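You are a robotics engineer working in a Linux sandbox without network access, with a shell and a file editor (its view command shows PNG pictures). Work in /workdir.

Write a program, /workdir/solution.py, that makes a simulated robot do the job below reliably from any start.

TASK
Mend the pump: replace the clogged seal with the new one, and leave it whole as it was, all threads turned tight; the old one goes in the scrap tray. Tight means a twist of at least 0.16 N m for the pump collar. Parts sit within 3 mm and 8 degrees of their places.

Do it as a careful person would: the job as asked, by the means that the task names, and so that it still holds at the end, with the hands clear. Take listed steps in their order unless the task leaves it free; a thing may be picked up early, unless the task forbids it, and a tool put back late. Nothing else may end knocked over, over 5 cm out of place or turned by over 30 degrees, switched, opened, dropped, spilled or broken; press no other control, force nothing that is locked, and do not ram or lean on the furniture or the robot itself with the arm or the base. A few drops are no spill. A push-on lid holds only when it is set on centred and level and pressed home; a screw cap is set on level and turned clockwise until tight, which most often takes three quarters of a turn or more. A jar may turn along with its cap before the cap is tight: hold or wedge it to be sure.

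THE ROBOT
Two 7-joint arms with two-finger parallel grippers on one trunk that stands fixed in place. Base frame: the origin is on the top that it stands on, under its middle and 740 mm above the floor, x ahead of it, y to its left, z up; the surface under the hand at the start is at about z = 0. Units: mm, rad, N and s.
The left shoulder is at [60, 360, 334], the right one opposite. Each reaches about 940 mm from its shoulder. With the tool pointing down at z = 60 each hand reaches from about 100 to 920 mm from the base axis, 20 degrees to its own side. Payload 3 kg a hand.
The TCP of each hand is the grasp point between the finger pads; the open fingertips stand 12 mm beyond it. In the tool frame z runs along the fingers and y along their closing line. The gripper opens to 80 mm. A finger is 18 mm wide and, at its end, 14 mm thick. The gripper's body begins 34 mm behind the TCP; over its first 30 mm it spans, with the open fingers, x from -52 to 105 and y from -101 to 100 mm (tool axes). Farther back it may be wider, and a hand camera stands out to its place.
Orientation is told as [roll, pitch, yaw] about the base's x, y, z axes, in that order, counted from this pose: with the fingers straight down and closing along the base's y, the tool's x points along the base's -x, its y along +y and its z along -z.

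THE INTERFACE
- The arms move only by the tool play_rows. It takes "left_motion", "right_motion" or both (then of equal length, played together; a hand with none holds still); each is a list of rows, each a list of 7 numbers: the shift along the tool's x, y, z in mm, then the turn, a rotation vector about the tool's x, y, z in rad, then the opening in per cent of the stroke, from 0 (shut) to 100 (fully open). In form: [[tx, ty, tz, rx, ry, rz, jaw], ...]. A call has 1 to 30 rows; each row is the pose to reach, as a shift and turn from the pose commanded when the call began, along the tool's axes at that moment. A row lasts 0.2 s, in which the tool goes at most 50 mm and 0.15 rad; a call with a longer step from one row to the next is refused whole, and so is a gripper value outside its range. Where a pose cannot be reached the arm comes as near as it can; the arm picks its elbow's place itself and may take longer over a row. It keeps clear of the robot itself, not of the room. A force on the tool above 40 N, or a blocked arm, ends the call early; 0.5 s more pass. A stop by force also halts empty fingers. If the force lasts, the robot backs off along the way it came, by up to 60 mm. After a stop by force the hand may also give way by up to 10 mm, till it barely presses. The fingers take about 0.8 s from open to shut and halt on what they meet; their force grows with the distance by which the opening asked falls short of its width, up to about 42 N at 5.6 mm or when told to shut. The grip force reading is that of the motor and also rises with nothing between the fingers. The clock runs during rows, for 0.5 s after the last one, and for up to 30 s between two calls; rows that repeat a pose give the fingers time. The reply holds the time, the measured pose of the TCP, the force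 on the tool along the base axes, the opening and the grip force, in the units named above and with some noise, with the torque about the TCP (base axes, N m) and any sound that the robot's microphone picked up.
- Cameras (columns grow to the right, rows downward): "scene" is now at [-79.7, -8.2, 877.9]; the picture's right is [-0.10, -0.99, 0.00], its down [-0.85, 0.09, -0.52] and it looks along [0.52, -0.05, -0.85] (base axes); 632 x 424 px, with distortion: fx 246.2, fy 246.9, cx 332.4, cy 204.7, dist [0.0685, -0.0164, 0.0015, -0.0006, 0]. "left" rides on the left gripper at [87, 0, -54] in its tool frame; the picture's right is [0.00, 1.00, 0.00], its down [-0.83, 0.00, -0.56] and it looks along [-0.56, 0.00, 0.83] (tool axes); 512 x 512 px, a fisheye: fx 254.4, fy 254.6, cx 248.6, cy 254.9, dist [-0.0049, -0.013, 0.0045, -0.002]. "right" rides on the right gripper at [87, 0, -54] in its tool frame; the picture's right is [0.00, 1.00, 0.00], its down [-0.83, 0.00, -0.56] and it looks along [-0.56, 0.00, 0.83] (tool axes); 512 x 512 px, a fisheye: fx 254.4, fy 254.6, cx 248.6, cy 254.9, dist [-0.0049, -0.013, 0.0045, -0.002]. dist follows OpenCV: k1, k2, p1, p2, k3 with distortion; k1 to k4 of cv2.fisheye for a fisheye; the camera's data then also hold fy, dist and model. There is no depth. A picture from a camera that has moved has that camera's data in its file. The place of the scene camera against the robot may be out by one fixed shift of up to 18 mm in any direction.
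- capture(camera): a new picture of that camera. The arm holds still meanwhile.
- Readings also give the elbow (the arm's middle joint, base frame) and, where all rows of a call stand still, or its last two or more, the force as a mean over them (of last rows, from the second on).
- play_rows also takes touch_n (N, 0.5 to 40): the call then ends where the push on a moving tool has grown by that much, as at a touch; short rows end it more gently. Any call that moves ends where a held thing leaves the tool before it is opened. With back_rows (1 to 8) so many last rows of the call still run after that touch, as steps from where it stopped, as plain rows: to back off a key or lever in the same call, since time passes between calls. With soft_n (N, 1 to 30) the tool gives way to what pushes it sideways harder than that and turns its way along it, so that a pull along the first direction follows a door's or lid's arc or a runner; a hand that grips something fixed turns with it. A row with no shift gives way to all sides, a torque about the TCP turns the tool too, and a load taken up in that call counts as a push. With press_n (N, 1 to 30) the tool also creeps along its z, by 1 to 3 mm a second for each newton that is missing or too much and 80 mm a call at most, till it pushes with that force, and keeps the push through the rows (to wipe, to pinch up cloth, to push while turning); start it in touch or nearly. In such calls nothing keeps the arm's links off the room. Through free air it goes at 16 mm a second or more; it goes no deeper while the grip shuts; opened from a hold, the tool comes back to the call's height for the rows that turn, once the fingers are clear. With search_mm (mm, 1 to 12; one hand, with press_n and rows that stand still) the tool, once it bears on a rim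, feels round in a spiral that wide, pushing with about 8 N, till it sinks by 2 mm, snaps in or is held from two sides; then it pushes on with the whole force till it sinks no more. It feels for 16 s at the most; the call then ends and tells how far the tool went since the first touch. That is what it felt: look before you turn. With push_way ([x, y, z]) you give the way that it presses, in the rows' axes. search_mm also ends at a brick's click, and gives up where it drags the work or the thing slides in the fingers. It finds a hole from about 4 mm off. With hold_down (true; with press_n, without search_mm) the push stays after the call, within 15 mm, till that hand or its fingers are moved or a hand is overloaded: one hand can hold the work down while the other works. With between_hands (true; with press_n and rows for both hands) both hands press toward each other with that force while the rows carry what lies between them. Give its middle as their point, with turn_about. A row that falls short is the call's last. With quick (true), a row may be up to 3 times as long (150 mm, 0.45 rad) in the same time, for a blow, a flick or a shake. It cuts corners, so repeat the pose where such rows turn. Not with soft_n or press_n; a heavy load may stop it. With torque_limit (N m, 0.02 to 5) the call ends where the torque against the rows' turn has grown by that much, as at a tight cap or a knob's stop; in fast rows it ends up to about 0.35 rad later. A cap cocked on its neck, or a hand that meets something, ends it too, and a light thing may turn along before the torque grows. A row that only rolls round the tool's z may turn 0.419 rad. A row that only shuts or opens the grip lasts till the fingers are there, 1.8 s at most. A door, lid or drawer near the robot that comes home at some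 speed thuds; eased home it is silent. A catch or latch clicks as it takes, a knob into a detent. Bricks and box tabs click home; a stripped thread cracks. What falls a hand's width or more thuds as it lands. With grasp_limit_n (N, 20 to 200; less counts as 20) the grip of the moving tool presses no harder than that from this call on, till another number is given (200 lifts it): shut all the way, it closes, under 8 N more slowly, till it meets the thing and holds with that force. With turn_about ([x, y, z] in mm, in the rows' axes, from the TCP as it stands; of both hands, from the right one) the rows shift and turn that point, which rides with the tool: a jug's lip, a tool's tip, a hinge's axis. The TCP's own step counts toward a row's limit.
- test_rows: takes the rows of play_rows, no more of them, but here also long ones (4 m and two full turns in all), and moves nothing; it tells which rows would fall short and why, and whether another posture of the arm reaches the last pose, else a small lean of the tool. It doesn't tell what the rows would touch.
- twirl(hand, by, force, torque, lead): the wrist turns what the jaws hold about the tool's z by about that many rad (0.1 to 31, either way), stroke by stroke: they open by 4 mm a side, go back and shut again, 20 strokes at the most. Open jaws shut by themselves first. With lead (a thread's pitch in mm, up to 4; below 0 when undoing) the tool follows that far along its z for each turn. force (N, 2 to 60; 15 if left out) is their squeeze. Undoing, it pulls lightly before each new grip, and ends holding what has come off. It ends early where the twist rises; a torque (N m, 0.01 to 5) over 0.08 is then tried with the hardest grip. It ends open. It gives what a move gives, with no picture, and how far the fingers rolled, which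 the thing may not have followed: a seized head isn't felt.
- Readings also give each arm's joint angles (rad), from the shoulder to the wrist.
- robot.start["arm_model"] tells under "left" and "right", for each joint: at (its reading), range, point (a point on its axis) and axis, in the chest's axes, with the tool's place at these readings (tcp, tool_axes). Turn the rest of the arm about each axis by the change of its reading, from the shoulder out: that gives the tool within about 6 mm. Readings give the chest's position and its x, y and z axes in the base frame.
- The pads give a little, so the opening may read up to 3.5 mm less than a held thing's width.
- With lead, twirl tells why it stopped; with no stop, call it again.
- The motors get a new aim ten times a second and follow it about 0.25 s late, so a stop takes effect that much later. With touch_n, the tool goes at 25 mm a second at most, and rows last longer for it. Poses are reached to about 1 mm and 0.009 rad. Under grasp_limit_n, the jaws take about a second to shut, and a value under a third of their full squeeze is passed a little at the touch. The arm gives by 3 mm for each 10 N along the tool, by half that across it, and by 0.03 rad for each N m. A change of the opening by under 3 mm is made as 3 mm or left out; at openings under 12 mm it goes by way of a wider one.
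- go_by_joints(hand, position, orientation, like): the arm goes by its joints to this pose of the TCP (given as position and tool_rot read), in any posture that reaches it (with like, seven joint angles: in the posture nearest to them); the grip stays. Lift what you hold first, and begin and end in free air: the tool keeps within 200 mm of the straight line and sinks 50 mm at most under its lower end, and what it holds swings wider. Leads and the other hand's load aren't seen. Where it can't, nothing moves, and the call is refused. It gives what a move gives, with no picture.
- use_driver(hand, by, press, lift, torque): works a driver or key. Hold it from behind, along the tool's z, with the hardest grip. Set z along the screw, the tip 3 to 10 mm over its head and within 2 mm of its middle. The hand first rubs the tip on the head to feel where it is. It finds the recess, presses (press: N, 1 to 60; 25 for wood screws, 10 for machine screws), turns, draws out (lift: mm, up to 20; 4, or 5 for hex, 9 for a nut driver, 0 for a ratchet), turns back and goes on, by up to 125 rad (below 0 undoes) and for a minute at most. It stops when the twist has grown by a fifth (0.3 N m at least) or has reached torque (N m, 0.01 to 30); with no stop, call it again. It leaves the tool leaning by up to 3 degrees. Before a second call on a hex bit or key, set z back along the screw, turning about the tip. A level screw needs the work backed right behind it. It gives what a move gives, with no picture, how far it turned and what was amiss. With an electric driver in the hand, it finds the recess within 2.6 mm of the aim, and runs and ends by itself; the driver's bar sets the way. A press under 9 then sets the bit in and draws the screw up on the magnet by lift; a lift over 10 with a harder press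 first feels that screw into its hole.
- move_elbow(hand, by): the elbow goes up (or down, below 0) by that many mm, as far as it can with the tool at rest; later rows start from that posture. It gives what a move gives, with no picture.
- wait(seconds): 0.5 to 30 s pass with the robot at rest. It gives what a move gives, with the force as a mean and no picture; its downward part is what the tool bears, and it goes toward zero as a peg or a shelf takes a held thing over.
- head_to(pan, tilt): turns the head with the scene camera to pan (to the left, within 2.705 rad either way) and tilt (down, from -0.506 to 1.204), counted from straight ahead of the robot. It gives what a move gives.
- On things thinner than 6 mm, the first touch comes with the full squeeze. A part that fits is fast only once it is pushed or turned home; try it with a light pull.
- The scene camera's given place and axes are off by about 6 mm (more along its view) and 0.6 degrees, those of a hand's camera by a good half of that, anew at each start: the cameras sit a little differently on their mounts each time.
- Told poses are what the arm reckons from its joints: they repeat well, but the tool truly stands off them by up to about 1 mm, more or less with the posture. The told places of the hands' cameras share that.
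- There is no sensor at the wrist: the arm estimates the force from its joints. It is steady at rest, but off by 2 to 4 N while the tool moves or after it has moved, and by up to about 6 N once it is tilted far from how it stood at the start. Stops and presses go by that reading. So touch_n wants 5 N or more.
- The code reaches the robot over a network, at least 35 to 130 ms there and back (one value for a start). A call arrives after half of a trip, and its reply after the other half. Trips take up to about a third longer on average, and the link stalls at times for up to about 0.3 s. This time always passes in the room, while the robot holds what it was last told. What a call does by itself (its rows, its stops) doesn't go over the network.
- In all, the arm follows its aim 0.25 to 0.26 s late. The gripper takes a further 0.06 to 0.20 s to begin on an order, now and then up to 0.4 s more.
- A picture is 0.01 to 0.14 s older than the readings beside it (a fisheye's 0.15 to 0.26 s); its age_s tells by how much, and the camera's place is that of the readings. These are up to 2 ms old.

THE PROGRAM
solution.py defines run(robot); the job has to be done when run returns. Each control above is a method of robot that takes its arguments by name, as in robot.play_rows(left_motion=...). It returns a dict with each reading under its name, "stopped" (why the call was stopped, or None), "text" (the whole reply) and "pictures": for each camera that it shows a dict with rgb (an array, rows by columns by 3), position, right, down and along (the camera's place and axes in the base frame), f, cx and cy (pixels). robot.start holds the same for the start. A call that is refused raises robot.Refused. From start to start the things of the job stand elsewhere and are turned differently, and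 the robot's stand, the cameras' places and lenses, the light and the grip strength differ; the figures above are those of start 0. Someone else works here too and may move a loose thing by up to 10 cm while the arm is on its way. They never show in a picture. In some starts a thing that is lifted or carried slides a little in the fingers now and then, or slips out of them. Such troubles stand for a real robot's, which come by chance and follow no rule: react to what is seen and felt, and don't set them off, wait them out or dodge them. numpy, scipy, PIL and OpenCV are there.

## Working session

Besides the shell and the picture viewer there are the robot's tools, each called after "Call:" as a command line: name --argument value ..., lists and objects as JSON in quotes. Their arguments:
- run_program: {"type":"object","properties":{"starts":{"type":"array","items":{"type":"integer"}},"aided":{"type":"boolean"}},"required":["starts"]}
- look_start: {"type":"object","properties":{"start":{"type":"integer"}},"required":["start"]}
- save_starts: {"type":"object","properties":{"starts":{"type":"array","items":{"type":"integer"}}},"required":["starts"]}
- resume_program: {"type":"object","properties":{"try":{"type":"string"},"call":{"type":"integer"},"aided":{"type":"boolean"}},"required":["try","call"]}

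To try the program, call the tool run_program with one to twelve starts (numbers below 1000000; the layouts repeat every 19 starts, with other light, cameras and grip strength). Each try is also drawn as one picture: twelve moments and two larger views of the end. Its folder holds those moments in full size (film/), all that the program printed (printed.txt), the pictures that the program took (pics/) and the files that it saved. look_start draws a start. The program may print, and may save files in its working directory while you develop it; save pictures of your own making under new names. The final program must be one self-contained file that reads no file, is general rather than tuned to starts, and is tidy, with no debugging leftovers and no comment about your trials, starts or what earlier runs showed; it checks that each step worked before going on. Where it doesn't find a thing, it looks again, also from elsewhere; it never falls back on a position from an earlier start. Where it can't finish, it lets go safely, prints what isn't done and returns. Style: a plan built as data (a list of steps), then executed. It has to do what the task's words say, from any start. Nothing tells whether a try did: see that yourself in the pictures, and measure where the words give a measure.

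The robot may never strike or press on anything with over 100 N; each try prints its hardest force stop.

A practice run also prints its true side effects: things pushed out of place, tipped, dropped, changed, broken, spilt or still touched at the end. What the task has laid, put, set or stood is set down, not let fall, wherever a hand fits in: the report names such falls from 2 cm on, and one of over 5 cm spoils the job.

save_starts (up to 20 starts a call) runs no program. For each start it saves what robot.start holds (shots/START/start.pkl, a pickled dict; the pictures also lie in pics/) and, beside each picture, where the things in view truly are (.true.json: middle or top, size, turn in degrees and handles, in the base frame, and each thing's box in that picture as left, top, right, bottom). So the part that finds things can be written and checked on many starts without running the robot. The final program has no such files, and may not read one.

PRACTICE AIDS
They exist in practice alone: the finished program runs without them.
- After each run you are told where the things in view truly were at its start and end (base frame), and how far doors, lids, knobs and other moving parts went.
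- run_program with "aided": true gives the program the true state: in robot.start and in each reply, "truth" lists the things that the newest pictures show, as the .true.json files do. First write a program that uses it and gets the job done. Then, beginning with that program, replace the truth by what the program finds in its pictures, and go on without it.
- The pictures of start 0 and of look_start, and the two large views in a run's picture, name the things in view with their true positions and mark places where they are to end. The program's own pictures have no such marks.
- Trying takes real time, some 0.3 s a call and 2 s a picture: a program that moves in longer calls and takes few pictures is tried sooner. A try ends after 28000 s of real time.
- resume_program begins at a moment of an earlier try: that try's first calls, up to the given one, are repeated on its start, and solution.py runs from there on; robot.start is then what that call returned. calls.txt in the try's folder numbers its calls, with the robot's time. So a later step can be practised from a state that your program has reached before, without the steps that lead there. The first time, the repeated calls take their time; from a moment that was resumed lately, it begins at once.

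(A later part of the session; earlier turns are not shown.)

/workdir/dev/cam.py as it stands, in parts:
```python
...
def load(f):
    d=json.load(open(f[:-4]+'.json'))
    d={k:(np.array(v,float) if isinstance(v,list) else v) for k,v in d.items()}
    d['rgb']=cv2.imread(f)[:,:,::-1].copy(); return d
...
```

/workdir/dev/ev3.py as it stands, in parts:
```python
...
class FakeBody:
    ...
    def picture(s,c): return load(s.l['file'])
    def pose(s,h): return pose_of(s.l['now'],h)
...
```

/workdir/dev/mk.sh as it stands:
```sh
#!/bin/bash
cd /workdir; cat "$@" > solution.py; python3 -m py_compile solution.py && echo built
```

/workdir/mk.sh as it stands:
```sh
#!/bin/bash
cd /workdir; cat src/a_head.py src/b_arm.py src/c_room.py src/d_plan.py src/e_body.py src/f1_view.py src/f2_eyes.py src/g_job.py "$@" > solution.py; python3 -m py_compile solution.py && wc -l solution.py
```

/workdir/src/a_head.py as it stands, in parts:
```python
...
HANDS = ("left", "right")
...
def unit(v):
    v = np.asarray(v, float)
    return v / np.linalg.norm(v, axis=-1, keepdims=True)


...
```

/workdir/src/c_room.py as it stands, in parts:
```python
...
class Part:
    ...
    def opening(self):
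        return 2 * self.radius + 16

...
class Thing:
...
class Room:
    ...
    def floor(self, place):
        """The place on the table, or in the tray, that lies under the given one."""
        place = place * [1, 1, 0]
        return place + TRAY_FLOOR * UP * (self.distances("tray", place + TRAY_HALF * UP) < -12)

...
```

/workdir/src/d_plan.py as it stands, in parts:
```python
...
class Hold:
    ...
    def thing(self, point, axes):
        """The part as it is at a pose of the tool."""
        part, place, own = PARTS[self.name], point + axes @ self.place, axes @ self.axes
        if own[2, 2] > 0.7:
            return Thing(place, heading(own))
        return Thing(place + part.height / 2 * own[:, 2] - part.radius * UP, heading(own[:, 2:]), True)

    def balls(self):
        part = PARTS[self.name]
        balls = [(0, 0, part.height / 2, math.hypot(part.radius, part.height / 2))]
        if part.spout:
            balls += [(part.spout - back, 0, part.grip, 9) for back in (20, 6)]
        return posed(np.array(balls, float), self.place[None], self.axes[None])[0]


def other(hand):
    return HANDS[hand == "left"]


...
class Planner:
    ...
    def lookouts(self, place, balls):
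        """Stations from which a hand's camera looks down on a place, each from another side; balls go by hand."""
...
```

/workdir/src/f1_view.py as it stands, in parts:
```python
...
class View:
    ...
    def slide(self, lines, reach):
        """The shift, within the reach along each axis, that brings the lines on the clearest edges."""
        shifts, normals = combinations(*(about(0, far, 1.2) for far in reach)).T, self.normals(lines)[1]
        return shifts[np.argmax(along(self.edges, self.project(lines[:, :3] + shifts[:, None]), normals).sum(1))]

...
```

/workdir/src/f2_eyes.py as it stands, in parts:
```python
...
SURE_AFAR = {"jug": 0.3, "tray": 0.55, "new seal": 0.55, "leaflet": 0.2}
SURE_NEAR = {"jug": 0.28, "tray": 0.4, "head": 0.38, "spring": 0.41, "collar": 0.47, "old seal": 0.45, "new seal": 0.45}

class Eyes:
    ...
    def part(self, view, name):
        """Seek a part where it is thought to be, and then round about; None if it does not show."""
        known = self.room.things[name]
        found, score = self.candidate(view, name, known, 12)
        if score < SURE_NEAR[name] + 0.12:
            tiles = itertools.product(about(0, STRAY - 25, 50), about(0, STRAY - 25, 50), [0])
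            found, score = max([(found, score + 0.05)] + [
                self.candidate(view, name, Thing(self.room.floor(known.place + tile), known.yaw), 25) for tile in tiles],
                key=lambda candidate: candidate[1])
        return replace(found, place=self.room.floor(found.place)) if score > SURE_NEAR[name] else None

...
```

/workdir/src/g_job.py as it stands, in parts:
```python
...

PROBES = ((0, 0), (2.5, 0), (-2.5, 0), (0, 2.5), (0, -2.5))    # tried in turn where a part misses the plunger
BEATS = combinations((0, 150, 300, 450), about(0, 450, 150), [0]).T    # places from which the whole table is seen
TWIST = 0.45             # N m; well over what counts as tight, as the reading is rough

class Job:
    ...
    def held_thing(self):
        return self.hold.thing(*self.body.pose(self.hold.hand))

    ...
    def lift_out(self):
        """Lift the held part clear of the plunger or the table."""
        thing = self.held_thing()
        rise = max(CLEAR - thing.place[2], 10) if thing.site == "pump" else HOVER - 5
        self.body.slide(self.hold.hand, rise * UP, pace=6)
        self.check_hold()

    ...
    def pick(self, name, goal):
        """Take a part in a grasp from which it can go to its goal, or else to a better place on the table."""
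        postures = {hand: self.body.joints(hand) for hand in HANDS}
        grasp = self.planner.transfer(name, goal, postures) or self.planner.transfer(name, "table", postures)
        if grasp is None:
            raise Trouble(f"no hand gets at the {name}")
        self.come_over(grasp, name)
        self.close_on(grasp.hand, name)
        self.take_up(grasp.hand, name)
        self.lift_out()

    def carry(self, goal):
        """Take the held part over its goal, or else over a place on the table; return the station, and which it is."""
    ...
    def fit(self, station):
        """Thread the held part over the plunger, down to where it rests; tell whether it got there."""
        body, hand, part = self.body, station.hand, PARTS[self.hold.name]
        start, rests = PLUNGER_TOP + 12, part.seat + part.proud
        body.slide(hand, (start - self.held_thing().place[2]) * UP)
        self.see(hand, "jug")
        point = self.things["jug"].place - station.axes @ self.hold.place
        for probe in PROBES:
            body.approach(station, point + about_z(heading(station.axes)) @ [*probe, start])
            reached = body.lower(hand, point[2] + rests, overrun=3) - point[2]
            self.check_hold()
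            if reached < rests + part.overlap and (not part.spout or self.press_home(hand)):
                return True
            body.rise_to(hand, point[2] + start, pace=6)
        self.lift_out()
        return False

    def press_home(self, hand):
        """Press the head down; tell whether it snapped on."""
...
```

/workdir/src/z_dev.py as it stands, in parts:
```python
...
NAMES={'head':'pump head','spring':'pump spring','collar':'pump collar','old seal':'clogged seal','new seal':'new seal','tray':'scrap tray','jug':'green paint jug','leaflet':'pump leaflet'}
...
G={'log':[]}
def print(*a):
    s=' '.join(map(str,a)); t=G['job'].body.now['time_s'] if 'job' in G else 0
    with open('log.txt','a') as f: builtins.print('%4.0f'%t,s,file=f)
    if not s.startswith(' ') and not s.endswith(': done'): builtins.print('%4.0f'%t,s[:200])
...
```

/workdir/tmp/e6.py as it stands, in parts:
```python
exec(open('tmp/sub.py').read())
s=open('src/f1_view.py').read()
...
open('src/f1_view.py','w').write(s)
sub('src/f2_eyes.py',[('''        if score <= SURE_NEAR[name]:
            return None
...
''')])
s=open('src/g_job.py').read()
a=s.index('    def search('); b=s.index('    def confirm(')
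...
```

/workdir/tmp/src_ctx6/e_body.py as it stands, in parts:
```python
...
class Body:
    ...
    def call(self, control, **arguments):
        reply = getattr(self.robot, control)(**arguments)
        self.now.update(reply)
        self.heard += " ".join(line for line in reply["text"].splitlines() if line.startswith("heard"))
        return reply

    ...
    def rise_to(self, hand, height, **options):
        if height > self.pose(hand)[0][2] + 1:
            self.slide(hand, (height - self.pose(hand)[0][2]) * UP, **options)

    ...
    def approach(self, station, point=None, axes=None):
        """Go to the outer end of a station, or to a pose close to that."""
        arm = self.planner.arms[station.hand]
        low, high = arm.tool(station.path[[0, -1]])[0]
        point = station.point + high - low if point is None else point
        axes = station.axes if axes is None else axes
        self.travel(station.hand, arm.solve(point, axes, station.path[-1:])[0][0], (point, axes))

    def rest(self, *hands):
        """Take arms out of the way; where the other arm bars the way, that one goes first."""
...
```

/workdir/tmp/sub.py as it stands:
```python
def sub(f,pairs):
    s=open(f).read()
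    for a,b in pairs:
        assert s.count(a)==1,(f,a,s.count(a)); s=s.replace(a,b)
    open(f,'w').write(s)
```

View /workdir/tmp/m1.png

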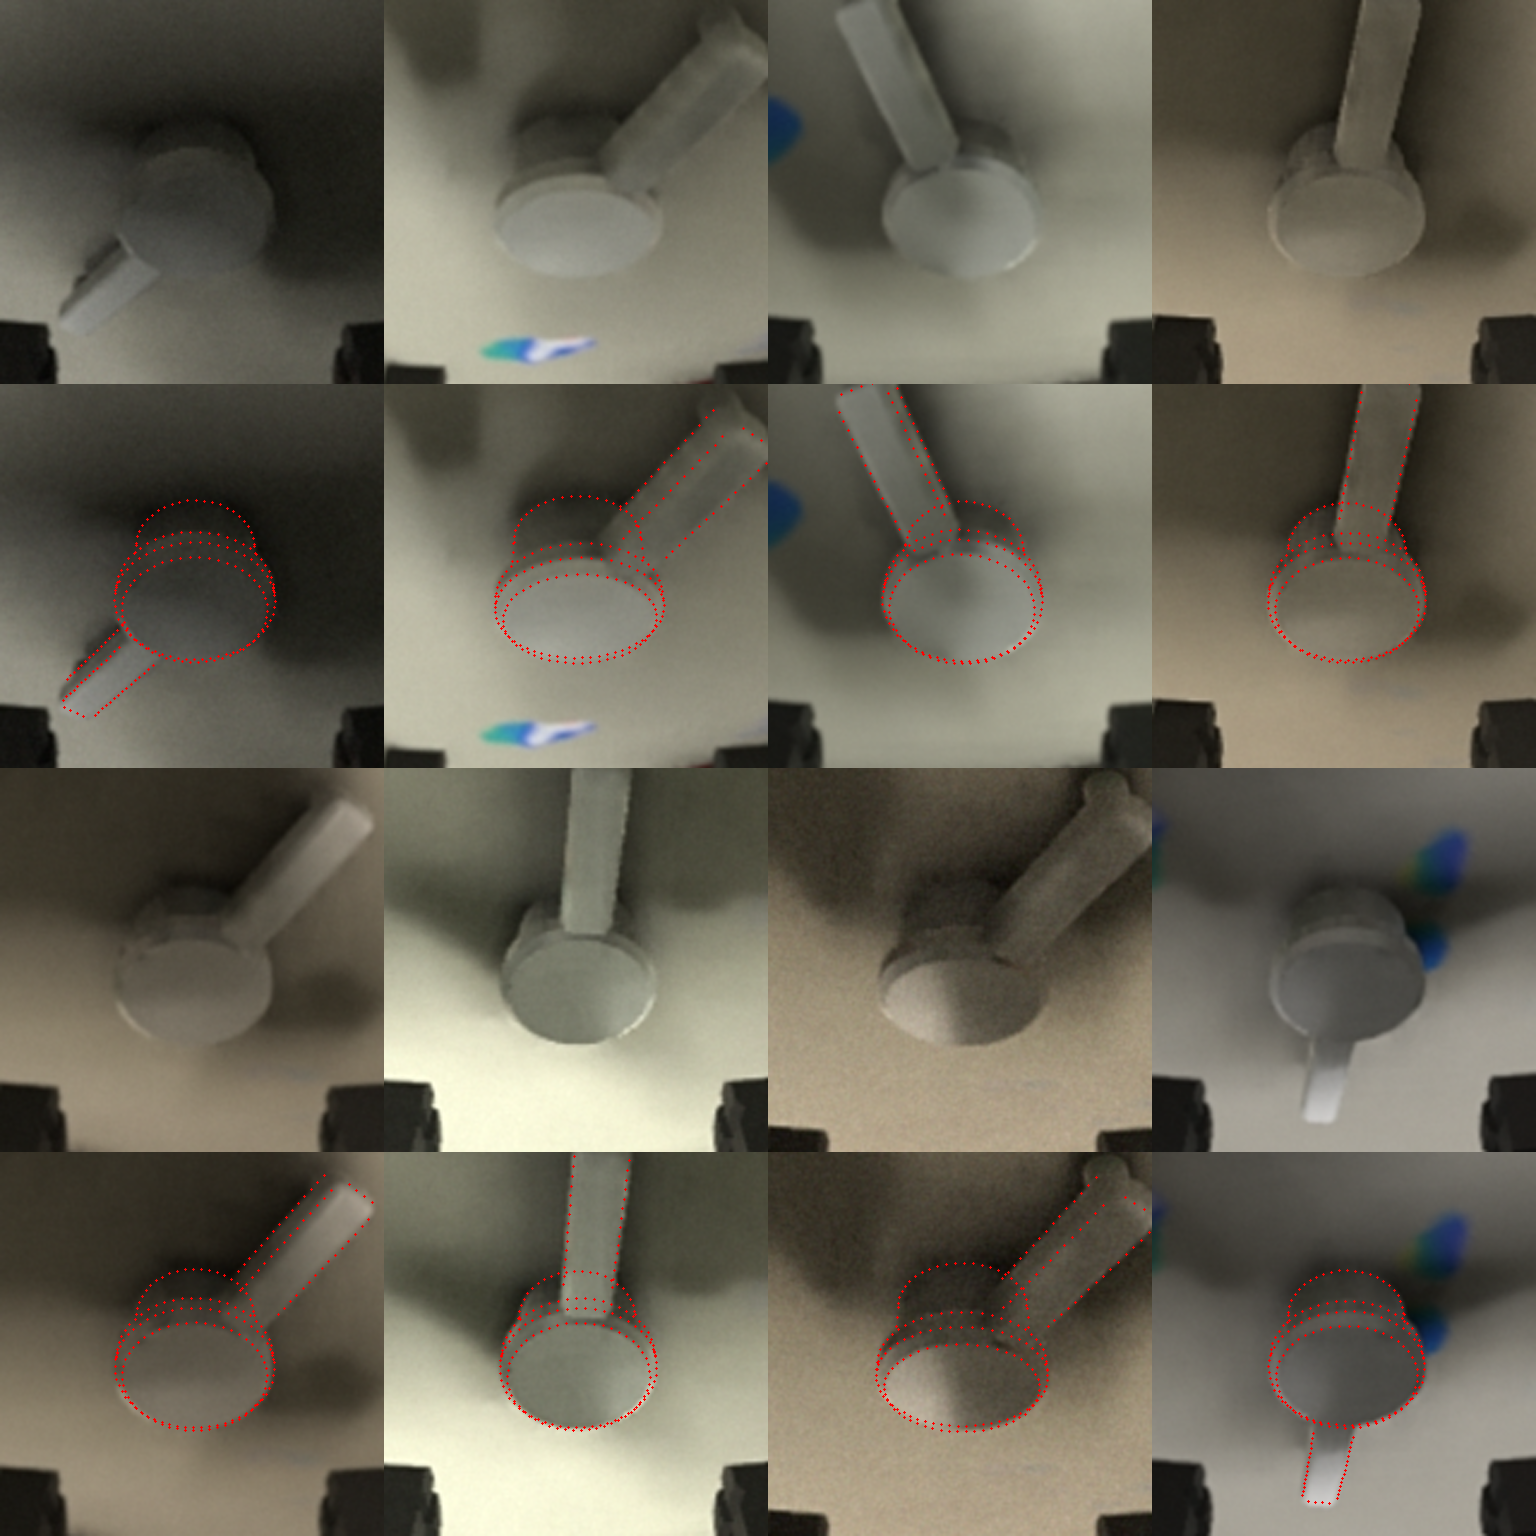

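```bash
cd /workdir && cat runs/02[5-8]*/printed.txt | sed 's/^ *[0-9]* //' | sort | uniq -c | sort -rn | cut -c1-180; grep -h MOVED runs/0[12]*/log.txt | cut -c1-200
python3 - <<'EOF'
exec(open('tmp/sub.py').read())
sub('src/g_job.py',[
("PROBES = ((0, 0), (2.5, 0), (-2.5, 0), (0, 2.5), (0, -2.5))","PROBES = ((0, 0), (2, 0), (-2, 0), (0, 2), (0, -2))"),
("""            if reached < rests + part.overlap and (not part.spout or self.press_home(hand)):
                return True
            body.rise_to(hand, point[2] + start, pace=6)
        self.lift_out()
        return False
""","""            if reached < rests + (SOCKET_SPARE if part.spout else part.overlap):
                if not part.spout or self.press_home(hand):
                    return True
                break
            body.rise_to(hand, point[2] + start, pace=6)
        self.lift_out()
        return False
"""),
("TWIST = 0.45 ","SOCKET_SPARE = 1.5       # a head that rests higher than this stands on the plunger's tip, beside its socket\nTWIST = 0.45 "),
("""        if grasp is None:
            raise""","""        if grasp is None:
            self.lost.add(name)
            raise"""),
])
sub('src/f2_eyes.py',[
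('"head": 0.38','"head": 0.42'),
("""        if score < SURE_NEAR[name] + 0.12:
""","""        score += 0.15 * (math.dist(found.place, known.place) < 4)    # it takes less to believe what is expected
        if score < SURE_NEAR[name] + 0.15:
"""),
("max([(found, score + 0.05)] + [","max([(found, score)] + ["),
])
EOF
grep -n "lost" src/g_job.py
```

```text
     36 The pump is mended.
      6 put the spring back: the fingers closed to 27 mm on the spring
      6 put the spring back: something is in the way of the spring
      4 set the spring aside: the spring slipped out of the fingers
      3 put the spring back: the fingers closed to 22 mm on the spring
      3 Not done: put the spring back; press the head on; check the spout; take the hands clear
      2 put the spring back: the spring slipped out of the fingers
      2 press the head on: the head has been moved
      1 set the spring aside: something is in the way of the spring
      1 set the collar on: the collar has been moved
      1 put the spring back: the spring has been moved
      1 put the spring back: the spring does not get to the pump
      1 put the spring back: the right arm was stopped on its way: stopped (right hand): the held thing left the tool; the commanded pose is now the measured one
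      1 pull the head off: the head does not come off
      1 fit the new seal: there is no free way for the right arm
      1 fit the new seal: the new seal has been moved
18:        self.lost = {"jug"}    # the things whose places are a guess
55:            self.lost.discard(name)
59:        axis = self.eyes.pump(view, 30 if "jug" in self.lost else 5)
62:        self.lost.discard("jug")
99:            self.lost.add(name)
138:                self.lost.add(name)
146:        self.lost.discard(name)
166:            self.lost.add(hold.name)
183:                if name in self.lost and self.things[name].site != "pump":
185:                if name not in self.lost and self.things[name].site == goal:
196:            self.lost.add(name)
207:        if goal in self.lost:
283:        if self.hold or "head" in self.lost:
```

```bash
cd /workdir && ./mk.sh src/z_dev.py && cat > dev/sum.sh <<'EOF'
#!/bin/bash
for d in /workdir/runs/$1*; do echo "== $(basename $d) $(tail -1 $d/log.txt | cut -c1-60)"; grep -v "The pump is mended" $d/printed.txt | cut -c1-170; grep -E "REFUSED|pressed False|Traceback|fell short|out of reach" $d/log.txt | cut -c1-170 | head -8; done
EOF
chmod +x dev/sum.sh
```

```text
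1856 solution.py
```

Call:
run_program --starts '[216,218,222,233,116,300,310,311,312,313,314,315]' --aided true

```text
start 216: the program ran to its end; ended at 726 s after 443 calls; force stops 0; side effects: none; picture: runs/032_start216/film.png
truly, at the start (base frame, mm): new seal middle [179.0, -22.0, 8.0], turned 64.0 degrees; pump collar middle [120.0, 100.0, 100.0], turned -90.0 degrees; pump head middle [102.0, 100.0, 154.0], turned -90.0 degrees; scrap tray top [85.0, -124.0, 4.0], turned 78.0 degrees; pump leaflet middle [332.0, 55.0, 133.0], turned -93.0 degrees
truly, at the end (base frame, mm): new seal middle [120.0, 99.0, 109.0], turned 135.0 degrees; pump collar middle [120.0, 100.0, 100.0], turned -47.0 degrees; pump head middle [103.0, 98.0, 153.0], turned -87.0 degrees; clogged seal middle [86.0, -125.0, 12.0], turned -83.0 degrees; scrap tray top [85.0, -124.0, 4.0], turned 78.0 degrees
 667 check the spout: the spout did not point as before
 726 The pump is mended.

start 218: the program ran to its end; ended at 650 s after 360 calls; force stops 0; side effects: none; picture: runs/032_start218/film.png
truly, at the start (base frame, mm): new seal middle [5.0, 99.0, 8.0], turned -95.0 degrees; pump collar middle [120.0, 100.0, 100.0], turned -90.0 degrees; pump head middle [102.0, 100.0, 154.0], turned -90.0 degrees; scrap tray top [197.0, -54.0, 4.0], turned -76.0 degrees; pump leaflet middle [388.0, 140.0, 133.0], turned -84.0 degrees; scrap tray middle [197.0, -54.0, 13.0], turned -76.0 degrees
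truly, at the end (base frame, mm): pump collar middle [120.0, 100.0, 100.0], turned -163.0 degrees; pump head middle [103.0, 99.0, 155.0], turned -89.0 degrees; clogged seal middle [195.0, -57.0, 12.0], turned -109.0 degrees; scrap tray top [197.0, -54.0, 4.0], turned -76.0 degrees
 535 put the spring back: the spring slipped out of the fingers
 650 The pump is mended.

start 222: the program ran to its end; ended at 543 s after 336 calls; force stops 0; side effects: none; picture: runs/032_start222/film.png
truly, at the start (base frame, mm): new seal middle [277.0, -65.0, 8.0], turned -136.0 degrees; pump collar middle [170.0, 150.0, 100.0], turned -90.0 degrees; pump head middle [152.0, 150.0, 154.0], turned -90.0 degrees; scrap tray top [163.0, -146.0, 4.0], turned -22.0 degrees; pump leaflet middle [388.0, 237.0, 133.0], turned -92.0 degrees
truly, at the end (base frame, mm): pump plunger middle [170.0, 150.0, 105.0], turned -90.0 degrees; new seal middle [170.0, 150.0, 109.0], turned -115.0 degrees; pump spring middle [171.0, 150.0, 131.0], turned -117.0 degrees; pump collar middle [170.0, 150.0, 100.0], turned -25.0 degrees; pump head middle [152.0, 150.0, 155.0], turned -90.0 degrees; clogged seal middle [165.0, -147.0, 12.0], turned 78.0 degrees; scrap tray top [163.0, -146.0, 4.0], turned -22.0 degrees; pump leaflet middle [388.0, 237.0, 133.0], turned -92.0 degrees
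 337 set the collar on: the collar has been moved
 543 The pump is mended.

start 233: the program ran to its end; ended at 547 s after 328 calls; force stops 0; side effects: none; picture: runs/032_start233/film.png
truly, at the start (base frame, mm): new seal middle [179.0, -12.0, 8.0], turned 19.0 degrees; pump collar middle [170.0, 150.0, 100.0], turned -90.0 degrees; pump head middle [152.0, 150.0, 154.0], turned -90.0 degrees; scrap tray top [138.0, -142.0, 4.0], turned -21.0 degrees; pump leaflet middle [447.0, 143.0, 133.0], turned -107.0 degrees; green paint jug middle [170.0, 150.0, 46.0], turned -90.0 degrees
truly, at the end (base frame, mm): pump plunger middle [170.0, 150.0, 105.0], turned -89.0 degrees; new seal middle [170.0, 150.0, 109.0], turned 8.0 degrees; pump spring middle [170.0, 150.0, 131.0], turned -126.0 degrees; pump collar middle [170.0, 150.0, 100.0], turned -75.0 degrees; pump head middle [152.0, 150.0, 153.0], turned -90.0 degrees; clogged seal middle [141.0, -142.0, 12.0], turned 90.0 degrees; scrap tray top [138.0, -142.0, 4.0], turned -21.0 degrees
 547 The pump is mended.

start 116: the program ran to its end; ended at 1757 s after 1148 calls; force stops 0; side effects: none; picture: runs/032_start116/film.png
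truly, at the start (base frame, mm): new seal middle [245.0, -29.0, 8.0], turned -154.0 degrees; pump collar middle [170.0, 100.0, 100.0], turned -90.0 degrees; pump head middle [152.0, 100.0, 154.0], turned -90.0 degrees; scrap tray top [205.0, -137.0, 4.0], turned 97.0 degrees; pump leaflet middle [434.0, 31.0, 133.0], turned -85.0 degrees
truly, at the end (base frame, mm): pump spring middle [171.0, 99.0, 131.0], turned -13.0 degrees; pump collar middle [170.0, 100.0, 100.0], turned -29.0 degrees; pump head middle [329.0, 252.0, 12.0], turned -8.0 degrees; clogged seal middle [206.0, -138.0, 12.0], turned 64.0 degrees; scrap tray top [205.0, -137.0, 4.0], turned 97.0 degrees
 292 fit the new seal: the new seal has been moved
 502 press the head on: the right arm was stopped on its way: stopped (right hand): the held thing left the tool; the commanded pose is now the measured one
 843 press the head on: there is no free way for the right arm
 894 press the head on: there is no free way for the left arm
 932 press the head on: there is no free way for the left arm
1360 press the head on: the head is nowhere to be seen
1747 press the head on: there is no free way for the left arm
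1757 Not done: press the head on; check the spout; take the hands clear

start 300: the program ran to its end; ended at 536 s after 324 calls; force stops 1, the hardest at 40 N; side effects: none; picture: runs/032_start300/film.png
truly, at the start (base frame, mm): new seal middle [246.0, -9.0, 8.0], turned -35.0 degrees; pump collar middle [170.0, 100.0, 100.0], turned -90.0 degrees; pump head middle [152.0, 100.0, 154.0], turned -90.0 degrees; scrap tray top [200.0, -220.0, 4.0], turned -90.0 degrees; pump leaflet middle [463.0, -10.0, 133.0], turned -77.0 degrees
truly, at the end (base frame, mm): new seal middle [170.0, 100.0, 109.0], turned -24.0 degrees; pump spring middle [171.0, 100.0, 131.0], turned -140.0 degrees; pump collar middle [170.0, 100.0, 100.0], turned -54.0 degrees; pump head middle [152.0, 100.0, 155.0], turned -90.0 degrees; clogged seal middle [201.0, -224.0, 12.0], turned 145.0 degrees; scrap tray top [200.0, -220.0, 4.0], turned -90.0 degrees
 536 The pump is mended.

start 310: the program ran to its end; ended at 669 s after 450 calls; force stops 0; side effects: none; picture: runs/032_start310/film.png
truly, at the start (base frame, mm): new seal middle [140.0, -11.0, 8.0], turned 129.0 degrees; pump collar middle [120.0, 200.0, 100.0], turned -90.0 degrees; pump head middle [102.0, 200.0, 154.0], turned -90.0 degrees; scrap tray top [150.0, -120.0, 4.0], turned -90.0 degrees; pump leaflet middle [324.0, 182.0, 133.0], turned -94.0 degrees
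truly, at the end (base frame, mm): new seal middle [120.0, 200.0, 109.0], turned 128.0 degrees; pump collar middle [120.0, 200.0, 100.0], turned 3.0 degrees; pump head middle [102.0, 199.0, 154.0], turned -88.0 degrees; clogged seal middle [150.0, -122.0, 12.0], turned 97.0 degrees; scrap tray top [150.0, -120.0, 4.0], turned -90.0 degrees
 669 The pump is mended.

start 311: the program ran to its end; ended at 627 s after 377 calls; force stops 0; side effects: none; picture: runs/032_start311/film.png
truly, at the start (base frame, mm): new seal middle [179.0, -22.0, 8.0], turned 64.0 degrees; pump collar middle [120.0, 100.0, 100.0], turned -90.0 degrees; pump head middle [102.0, 100.0, 154.0], turned -90.0 degrees; scrap tray top [85.0, -124.0, 4.0], turned 78.0 degrees; pump leaflet middle [332.0, 55.0, 133.0], turned -93.0 degrees
truly, at the end (base frame, mm): new seal middle [120.0, 100.0, 109.0], turned 133.0 degrees; pump collar middle [120.0, 100.0, 100.0], turned 29.0 degrees; pump head middle [102.0, 100.0, 155.0], turned -90.0 degrees; clogged seal middle [86.0, -121.0, 12.0], turned -92.0 degrees; scrap tray top [85.0, -124.0, 4.0], turned 78.0 degrees
 557 press the head on: the head has been moved
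 627 The pump is mended.

start 312: the program ran to its end; ended at 533 s after 321 calls; force stops 0; side effects: none; picture: runs/032_start312/film.png
truly, at the start (base frame, mm): new seal middle [236.0, -75.0, 8.0], turned 51.0 degrees; pump collar middle [170.0, 50.0, 100.0], turned -90.0 degrees; pump head middle [152.0, 50.0, 154.0], turned -90.0 degrees; scrap tray top [200.0, -270.0, 4.0], turned -90.0 degrees; pump leaflet middle [480.0, -49.0, 133.0], turned -89.0 degrees; green paint jug middle [170.0, 50.0, 46.0], turned -90.0 degrees
truly, at the end (base frame, mm): new seal middle [170.0, 50.0, 109.0], turned 96.0 degrees; pump collar middle [170.0, 50.0, 100.0], turned -136.0 degrees; pump head middle [152.0, 50.0, 154.0], turned -90.0 degrees; clogged seal middle [204.0, -269.0, 12.0], turned -16.0 degrees; scrap tray top [200.0, -270.0, 4.0], turned -90.0 degrees
 533 The pump is mended.

start 313: the program ran to its end; ended at 703 s after 419 calls; force stops 0; side effects: none; picture: runs/032_start313/film.png
truly, at the start (base frame, mm): new seal middle [5.0, 99.0, 8.0], turned -95.0 degrees; pump collar middle [120.0, 100.0, 100.0], turned -90.0 degrees; pump head middle [102.0, 100.0, 154.0], turned -90.0 degrees; scrap tray top [197.0, -54.0, 4.0], turned -76.0 degrees; pump leaflet middle [388.0, 141.0, 133.0], turned -84.0 degrees; scrap tray middle [197.0, -54.0, 13.0], turned -76.0 degrees
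truly, at the end (base frame, mm): pump barrel middle [120.0, 100.0, 64.0], turned -90.0 degrees; pump plunger middle [120.0, 100.0, 105.0], turned -91.0 degrees; new seal middle [120.0, 100.0, 109.0], turned -157.0 degrees; pump collar middle [120.0, 100.0, 100.0], turned -129.0 degrees; pump head middle [102.0, 100.0, 154.0], turned -90.0 degrees; clogged seal middle [197.0, -59.0, 12.0], turned -112.0 degrees; scrap tray top [197.0, -54.0, 4.0], turned -76.0 degrees
 349 fit the new seal: the new seal slipped out of the fingers
 596 put the spring back: the spring is not where it was
 703 The pump is mended.

start 314: the program ran to its end; ended at 529 s after 310 calls; force stops 0; side effects: none; picture: runs/032_start314/film.png
truly, at the start (base frame, mm): new seal middle [69.0, -179.0, 8.0], turned -144.0 degrees; pump collar middle [170.0, -50.0, 100.0], turned -90.0 degrees; pump head middle [152.0, -50.0, 154.0], turned -90.0 degrees; scrap tray top [233.0, -218.0, 4.0], turned 75.0 degrees; pump leaflet middle [451.0, -108.0, 133.0], turned -104.0 degrees; scrap tray middle [233.0, -218.0, 13.0], turned 75.0 degrees; green paint jug middle [170.0, -50.0, 46.0], turned -90.0 degrees
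truly, at the end (base frame, mm): pump spring middle [171.0, -50.0, 131.0], turned -145.0 degrees; pump collar middle [170.0, -50.0, 100.0], turned 142.0 degrees; pump head middle [152.0, -49.0, 153.0], turned -91.0 degrees; clogged seal middle [234.0, -218.0, 12.0], turned -71.0 degrees; scrap tray top [233.0, -218.0, 4.0], turned 75.0 degrees
 529 The pump is mended.

start 315: the program ran to its end; ended at 523 s after 302 calls; force stops 0; side effects: none; picture: runs/032_start315/film.png
truly, at the start (base frame, mm): new seal middle [211.0, 0.0, 8.0], turned 14.0 degrees; pump collar middle [120.0, 100.0, 100.0], turned -90.0 degrees; pump head middle [102.0, 100.0, 154.0], turned -90.0 degrees; scrap tray top [181.0, -115.0, 4.0], turned -170.0 degrees; pump leaflet middle [434.0, 90.0, 133.0], turned -89.0 degrees; scrap tray middle [181.0, -115.0, 13.0], turned -170.0 degrees
truly, at the end (base frame, mm): new seal middle [120.0, 100.0, 109.0], turned 28.0 degrees; pump collar middle [120.0, 100.0, 100.0], turned -99.0 degrees; pump head middle [102.0, 100.0, 154.0], turned -90.0 degrees; clogged seal middle [180.0, -114.0, 12.0], turned -104.0 degrees; scrap tray top [181.0, -115.0, 4.0], turned -170.0 degrees
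 523 The pump is mended.
```

```bash
cd /workdir && cut -c1-215 runs/032_start116/log.txt | grep -v "glance.*[0-9]$" | awk '($1>=480 && $1<=900)' | head -90; echo; cut -c1-215 runs/032_start313/log.txt | grep -v "glance.*[0-9]$" | awk '(($1>=325 && $1<=420) || ($1>=575 && $1<=640))'
```

```text
 482    see #40 right spring True [170.1  99.8   0. ] shift [-0.2  0.2  0. ] err [ 0.1 -0.2  0. ] yaw -150.6 [0.52] 
 482 put the spring back: done
 486   station right [285.7 360.9  18.5] [44.  0.  0.]
 490    see #42 right head True [285.3 360.7   0. ] shift [-0.4 -0.2  0. ] err [-0.9 -0.1  0. ] yaw 0.0 yaw -150.0 [0.63] 
 495    lower right to 18.5: -0.3 [-0.8, -1.6, 0.9]
 497    width 32.6
 500   station right [170.4  99.8 161.1] [13. -0.  0.]
 502    | go_by_joints heard: thud
 502    | go_by_joints stopped (right hand): the held thing left the tool; the commanded pose is now the measured one
 502 press the head on: the right arm was stopped on its way: stopped (right hand): the held thing left the tool; the commanded pose is now the measured one
 504   station right [228.7 262.8 120. ] [-15.   0.   0.]
 508    see #45 right head False [228.7 262.8   0. ] shift [0. 0. 0.] err [-102.8   -6.6   14. ] yaw -66.2 TILT 79 yaw -164.2 [0.11, 0.2, 0.18, 0.15] 
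 511   station right [228.7 262.8 120. ] [-60.   0.   0.]
 514    see #47 right head False [228.7 262.8   0. ] shift [0. 0. 0.] err [-102.8   -6.6   14. ] yaw -66.2 TILT 79 yaw -164.2 [0.02, 0.2, 0.19, 0.18] 
 517   station right [228.7 262.8 120. ] [-30.   0.   0.]
 520    see #49 right head False [228.7 262.8   0. ] shift [0. 0. 0.] err [-102.8   -6.6   14. ] yaw -66.2 TILT 79 yaw -164.2 [0.04, 0.22, 0.19, 0.19] 
 523   station right [228.7 262.8 120. ] [105.   0.   0.]
 531    see #51 right head False [228.7 262.8   0. ] shift [0. 0. 0.] err [-102.8   -6.6   14. ] yaw -66.2 TILT 79 yaw -164.2 [0.07, 0.34, 0.17, 0.16] 
 531   station right [300. 300. 120.] [-90.   0.   0.]
 542    see #52 right head False [300. 300.   0.] shift [0. 0. 0.] err [-31.4  30.7  14. ] yaw 98.0 TILT 79 yaw 0.0 [0.07, 0.27, 0.22, 0.22] 
 542   station right [220. 300. 120.] [15.  0.  0.]
 548    see #53 right head False [150. 300.   0.] shift [0. 0. 0.] err [-181.4   30.7   14. ] yaw 98.0 TILT 79 yaw 0.0 [0.1, 0.18, 0.16, 0.16] 
 548   station right [300. 150. 120.] [-150.    0.    0.]
 557    see #54 right head False [300. 150.   0.] shift [0. 0. 0.] err [ -31.4 -119.3   14. ] yaw 98.0 TILT 79 yaw 0.0 [0.16, 0.26, 0.25, 0.2] 
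 557   station right [150. 150. 120.] [-90.   0.   0.]
 562    see #55 right head False [150. 150.   0.] shift [0. 0. 0.] err [-181.4 -119.3   14. ] yaw 98.0 TILT 79 yaw 0.0 [0.0, 0.28, 0.24, 0.24] 
 571   station left [300. 450. 120.] [-165.  -30.    0.]
 575    see #56 left head False [300. 450.   0.] shift [0. 0. 0.] err [-31.4 180.7  14. ] yaw 98.0 TILT 79 yaw 0.0 [0.12, 0.2, 0.16, 0.13] 
 575   station left [220. 450.  70.] [45.  0.  0.]
 585    see #57 left head False [150. 450.   0.] shift [0. 0. 0.] err [-181.4  180.7   14. ] yaw 98.0 TILT 79 yaw 0.0 [0.08, 0.19, 0.16, 0.16] 
 585   station left [450. 300. 120.] [90. 15.  0.]
 596    see #58 left head False [450. 300.   0.] shift [0. 0. 0.] err [118.6  30.7  14. ] yaw 98.0 TILT 79 yaw 0.0 [0.04, 0.21, 0.14, 0.14] 
 603   station right [ 70. 230. 120.] [-105.   15.    0.]
 611    see #59 right head False [  0. 300.   0.] shift [0. 0. 0.] err [-331.4   30.7   14. ] yaw 98.0 TILT 79 yaw 0.0 [0.0, 0.22, 0.17, 0.16] 
 620   station left [380. 150. 190.] [165.  15.   0.]
 625    see #60 left head False [450. 150.   0.] shift [0. 0. 0.] err [ 118.6 -119.3   14. ] yaw 98.0 TILT 79 yaw 0.0 [0.0, 0.35, 0.25, 0.14] 
 625   station left [  0. 150. 120.] [-150.  -15.    0.]
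 638    see #61 left head False [  0. 150.   0.] shift [0. 0. 0.] err [-331.4 -119.3   14. ] yaw 98.0 TILT 79 yaw 0.0 [0.15, 0.33, 0.26, 0.24] 
 652   station right [300.   0. 120.] [60.  0.  0.]
 661    see #62 right head False [300.   0.   0.] shift [0. 0. 0.]  yaw 0.0 [0.05, 0.2, 0.2, 0.16] 
 672   station left [150.   0. 120.] [90.  0.  0.]
 677    see #63 left head False [150.   0.   0.] shift [0. 0. 0.]  yaw 0.0 [0.09, 0.28, 0.26, 0.23] 
 677   station left [450. 450. 120.] [-150.    0.    0.]
 690    see #64 left head False [450. 450.   0.] shift [0. 0. 0.] err [118.6 180.7  14. ] yaw 98.0 TILT 79 yaw 0.0 [0.04, 0.17, 0.17, 0.16] 
 690   station left [-70. 520.  70.] [-105.    0.    0.]
 701    see #65 left head False [  0. 450.   0.] shift [0. 0. 0.]  yaw 0.0 [0.09, 0.18, 0.17, 0.15] 
 701   station left [380.   0. 190.] [-165.    0.    0.]
 718    see #66 left head False [450.   0.   0.] shift [0. 0. 0.] err [ 118.6 -269.3   14. ] yaw 98.0 TILT 79 yaw 0.0 [0.0, 0.21, 0.19, 0.18] 
 726   station right [ 70.   0. 190.] [30.  0.  0.]
 734    see #67 right head False [0. 0. 0.] shift [0. 0. 0.] err [-331.4 -269.3   14. ] yaw 98.0 TILT 79 yaw 0.0 [0.0, 0.23, 0.22, 0.21] 
 742   station left [ 300. -150.  120.] [-45.   0.   0.]
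 752    see #68 left head False [ 300. -150.    0.] shift [0. 0. 0.] err [ -31.4 -419.3   14. ] yaw 98.0 TILT 79 yaw 0.0 [0.08, 0.26, 0.23, 0.22] 
 752   station left [ 150. -150.  120.] [75.  0.  0.]
 759    see #69 left head False [ 150. -150.    0.] shift [0. 0. 0.]  yaw 0.0 [0.09, 0.22, 0.21, 0.2] 
 768   station right [ 380. -150.  190.] [-150.    0.    0.]
 773    see #70 right head False [ 450. -150.    0.] shift [0. 0. 0.] err [ 118.6 -419.3   14. ] yaw 98.0 TILT 79 yaw 0.0 [0.0, 0.18, 0.18, 0.17] 
 773   station right [   0. -150.  120.] [-15.  15.   0.]
 784    see #71 right head False [   0. -150.    0.] shift [0. 0. 0.]  yaw 0.0 [0.16, 0.18, 0.18, 0.17] 
 793   station left [ 300. -300.  120.] [-45.   0.   0.]
 804    see #72 left head False [ 300. -300.    0.] shift [0. 0. 0.] err [ -31.4 -569.3   14. ] yaw 98.0 TILT 79 yaw 0.0 [0.1, 0.3, 0.25, 0.18] 
 804   station left [ 220. -230.  120.] [-15.   0.   0.]
 809    see #73 left head False [ 150. -300.    0.] shift [0. 0. 0.]  yaw 0.0 [0.14, 0.19, 0.19, 0.17] 
 821   station right [ 450. -300.  120.] [-120.    0.    0.]
 824    see #74 right head False [ 450. -300.    0.] shift [0. 0. 0.] err [ 118.6 -569.3   14. ] yaw 98.0 TILT 79 yaw 0.0 [0.07, 0.19, 0.16, 0.16] 
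 824   station right [ -70. -230.   70.] [120.   0.   0.]
 839    REFUSED go_by_joints right [ -70. -230.   70.] it found no way there; nothing moved
 840    REFUSED go_by_joints right [ -70. -230.   70.] it found no way there; nothing moved
 842    REFUSED go_by_joints right [ -70. -230.   70.] it found no way there; nothing moved
 842    REFUSED go_by_joints right [ -70. -230.   70.] it found no way there; nothing moved
 842    REFUSED go_by_joints right [ -70. -230.   70.] it found no way there; nothing moved
 843    REFUSED go_by_joints right [ -70. -230.   70.] it found no way there; nothing moved
 843    REFUSED go_by_joints right [ -70. -230.   70.] it found no way there; nothing moved
 843    REFUSED go_by_joints right [ -66. -226.   71.] it found no way there; nothing moved
 843    REFUSED go_by_joints right [ -64. -224.   72.] it found no way there; nothing moved
 843 press the head on: there is no free way for the right arm
 857   station left [   0. -230.  120.] [-105.  -30.    0.]
 869    see #76 left head False [   0. -300.    0.] shift [0. 0. 0.] err [-331.4 -569.3   14. ] yaw 98.0 TILT 79 yaw 0.0 [0.0, 0.2, 0.17, 0.17] 
 872   station left [   0. -230.  120.] [-90. -30.   0.]
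 875    see #78 left head False [   0. -300.    0.] shift [0. 0. 0.] err [-331.4 -569.3   14. ] yaw 98.0 TILT 79 yaw 0.0 [0.0, 0.18, 0.17, 0.17] 
 878   station left [  70. -230.  120.] [-135.  -30.    0.]
 889    REFUSED go_by_joints left [  70. -230.  120.] it found no way there; nothing moved
 890    REFUSED go_by_joints left [  70. -230.  120.] it found no way there; nothing moved
 891    REFUSED go_by_joints left [  70. -230.  120.] it found no way there; nothing moved
 891    REFUSED go_by_joints left [  70. -230.  120.] it found no way there; nothing moved
 892    REFUSED go_by_joints left [  70. -230.  120.] it found no way there; nothing moved
 893    REFUSED go_by_joints left [  70. -230.  120.] it found no way there; nothing moved
 893    REFUSED go_by_joints left [  70. -230.  120.] it found no way there; nothing moved
 894    REFUSED go_by_joints left [  70. -230.  120.] it found no way there; nothing moved
 894    REFUSED go_by_joints left [  70. -230.  120.] it found no way there; nothing moved
 894 press the head on: there is no free way for the left arm

 340    see #23 right new seal True [ 6.  99.9  0. ] shift [ 1.7 -0.7  0. ] err [1.  0.9 0. ]  [1.05] 
 344    lower right to 20.0: -0.3 [-2.6, 3.1, -0.2]
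 346    width 24.5
 348    | play_rows stopped in row 7 (right hand): the held thing left the tool; the commanded pose is now the measured one
 349 fit the new seal: the new seal slipped out of the fingers
 371   station left [  5.9 100.4 120. ] [45. 15.  0.]
 384    see #25 left new seal True [10.2 96.   0. ] shift [ 4.3 -4.4  0. ] err [0.2 1.  0. ]  [0.78] 
 402   station right [10.2 96.  20. ] [-50. -51.   0.]
 576    | play_rows stopped in row 3 (right hand): the torque grew by the amount asked; the commanded pose is now the measured one
 576    spin -0.02 of -0.50 False [120.1  99.3 118.5] [-0.24, -0.08, 0.09] [0.7, 0.7, 0.3] z 80.0
 580    | play_rows stopped in row 3 (right hand): the torque grew by the amount asked; the commanded pose is now the measured one
 580    spin -0.00 of -0.50 False [120.1  99.3 118.4] [-0.24, -0.1, 0.04] [0.0, 1.2, 0.4] z 80.0
 583 turn the collar tight: done
 586   station right [ 451.7 -208.7   16. ] [-45.   0.   0.]
 596    see #39 right spring False [ 451.7 -208.7    0. ] shift [0. 0. 0.] err [ 22.7 -75.7   0. ]  [0.0, 0.0, 0.0, 0.0] 
 596 put the spring back: the spring is not where it was
 598   station right [ 451.7 -208.7  120. ] [-45.   0.   0.]
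 601    see #41 right spring True [ 430.9 -137.9    0. ] shift [-20.8  70.8   0. ] err [ 1.9 -4.9  0. ]  [0.0, 0.48, 0.48, 0.47] 
 606   station right [ 430.9 -137.9   16. ] [-85.  15.   0.]
 609    see #43 right spring True [ 428.3 -134.6    0. ] shift [-2.6  3.3  0. ] err [-0.7 -1.6  0. ]  [0.49, 0.49, 0.49, 0.0] 
 611    see #44 right spring True [ 428.4 -134.5    0. ] shift [0.1 0.1 0. ] err [-0.6 -1.5  0. ]  [0.53] 
 616    lower right to 16.0: -0.4 [0.0, 1.2, 2.1]
 618    width 17.5
 621   station right [120.5  99.6 135.8] [-70.  15.  -0.]
 636    see #46 right jug True [120.7  99.2   0. ] shift [ 0.3 -0.7  0. ] err [ 0.7 -0.8  0. ] yaw -130.8 [0.46] held err [ 0.1 -0.8 -0.7]
 640    lower right to 135.8: -0.1 [1.0, 0.9, 1.3]
```

View /workdir/runs/032_start116/film.png

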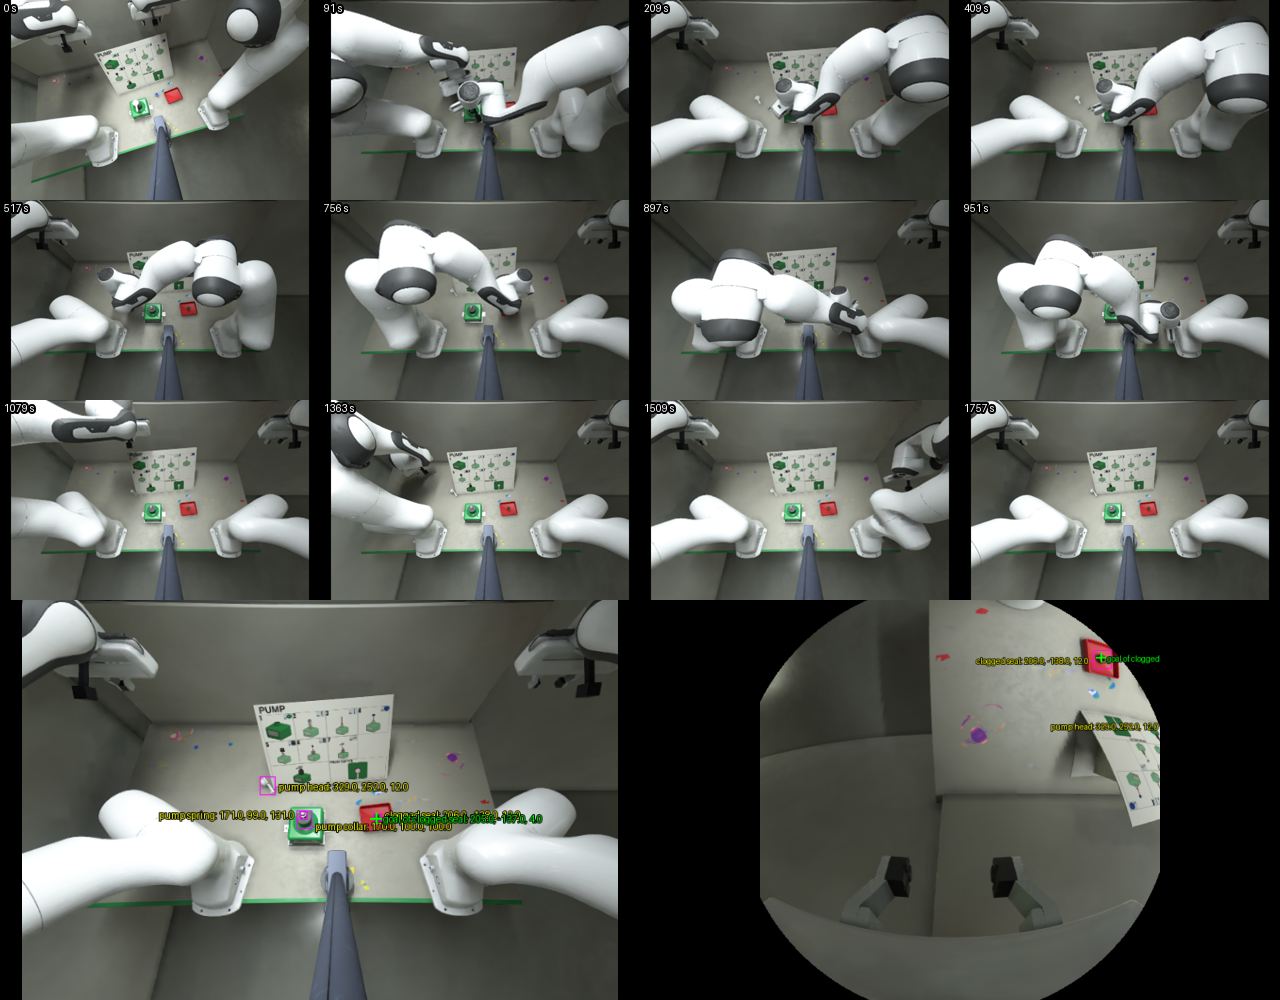

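```bash
cd /workdir && cp -r src tmp/src_ctx7 && cat > src/z_drop.py <<'EOF'

RNG=np.random.default_rng(int(time.time()*1000)%100000)
def toss(job,name):
    b=job.body
    if not job.hold: job.pick(name,"table")
    h=job.hold.hand
    fp=job.planner.free_places
    job.planner.free_places=lambda n:(lambda p,c:(p,c+RNG.uniform(0,150,len(c))))(*fp(n))
    try: st,_=job.carry("table")
    finally: job.planner.free_places=fp
    b.rise_to(h,RNG.uniform(110,200))
    way=unit(np.r_[RNG.normal(size=2),0])
    b.slide(h,-15*way)
    b.opening[h]=80
    job.let_go_called=True
    hold=job.hold; thing=job.held_thing(); job.hold=None; b.load[h]=np.empty((0,4))
    axes=b.pose(h)[1]
    rows=[[*(k*8*way@axes),0,0,0,0 if k<2 else 100] for k in range(1,6)]
    b.call('play_rows',**{h+'_motion':rows}); b.call('wait',seconds=3)
    job.things[name]=Thing(job.room.floor(thing.place),thing.yaw); job.lost.add(name)
def study(job,name):
    b=job.body; b.rest(*HANDS); b.picture('scene')
    t=[t for t in G['log'][-1]['truth'] if t['name']==NAMES[name]]
    print('FELL',name,job.things[name].place,t and {k:t[0].get(k) for k in ('centre','yaw','tilt','foot_top_z')})
    if not t: return
    job.things[name]=Thing(np.array([*t[0]['centre'][:2],0.])); job.lost.discard(name)
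    sts=job.planner.lookouts(job.things[name].place,{h:b.balls(h) for h in HANDS})
    for st in sts[:2]:
        with suppress(Trouble):
            b.rest(other(st.hand)); b.approach(st); b.picture(st.hand)
def rest_look(job): job.body.rest(*HANDS); job.body.picture('scene')
P=PLAN
PLAN=P[:3]
for n in ("head","spring","collar","old seal","new seal"):
    if n=="collar": PLAN.append(P[5])
    PLAN+=[("toss "+n,toss,n),("study "+n,study,n)]
EOF
./mk.sh src/z_dev.py src/z_drop.py
```

```text
1892 solution.py
```

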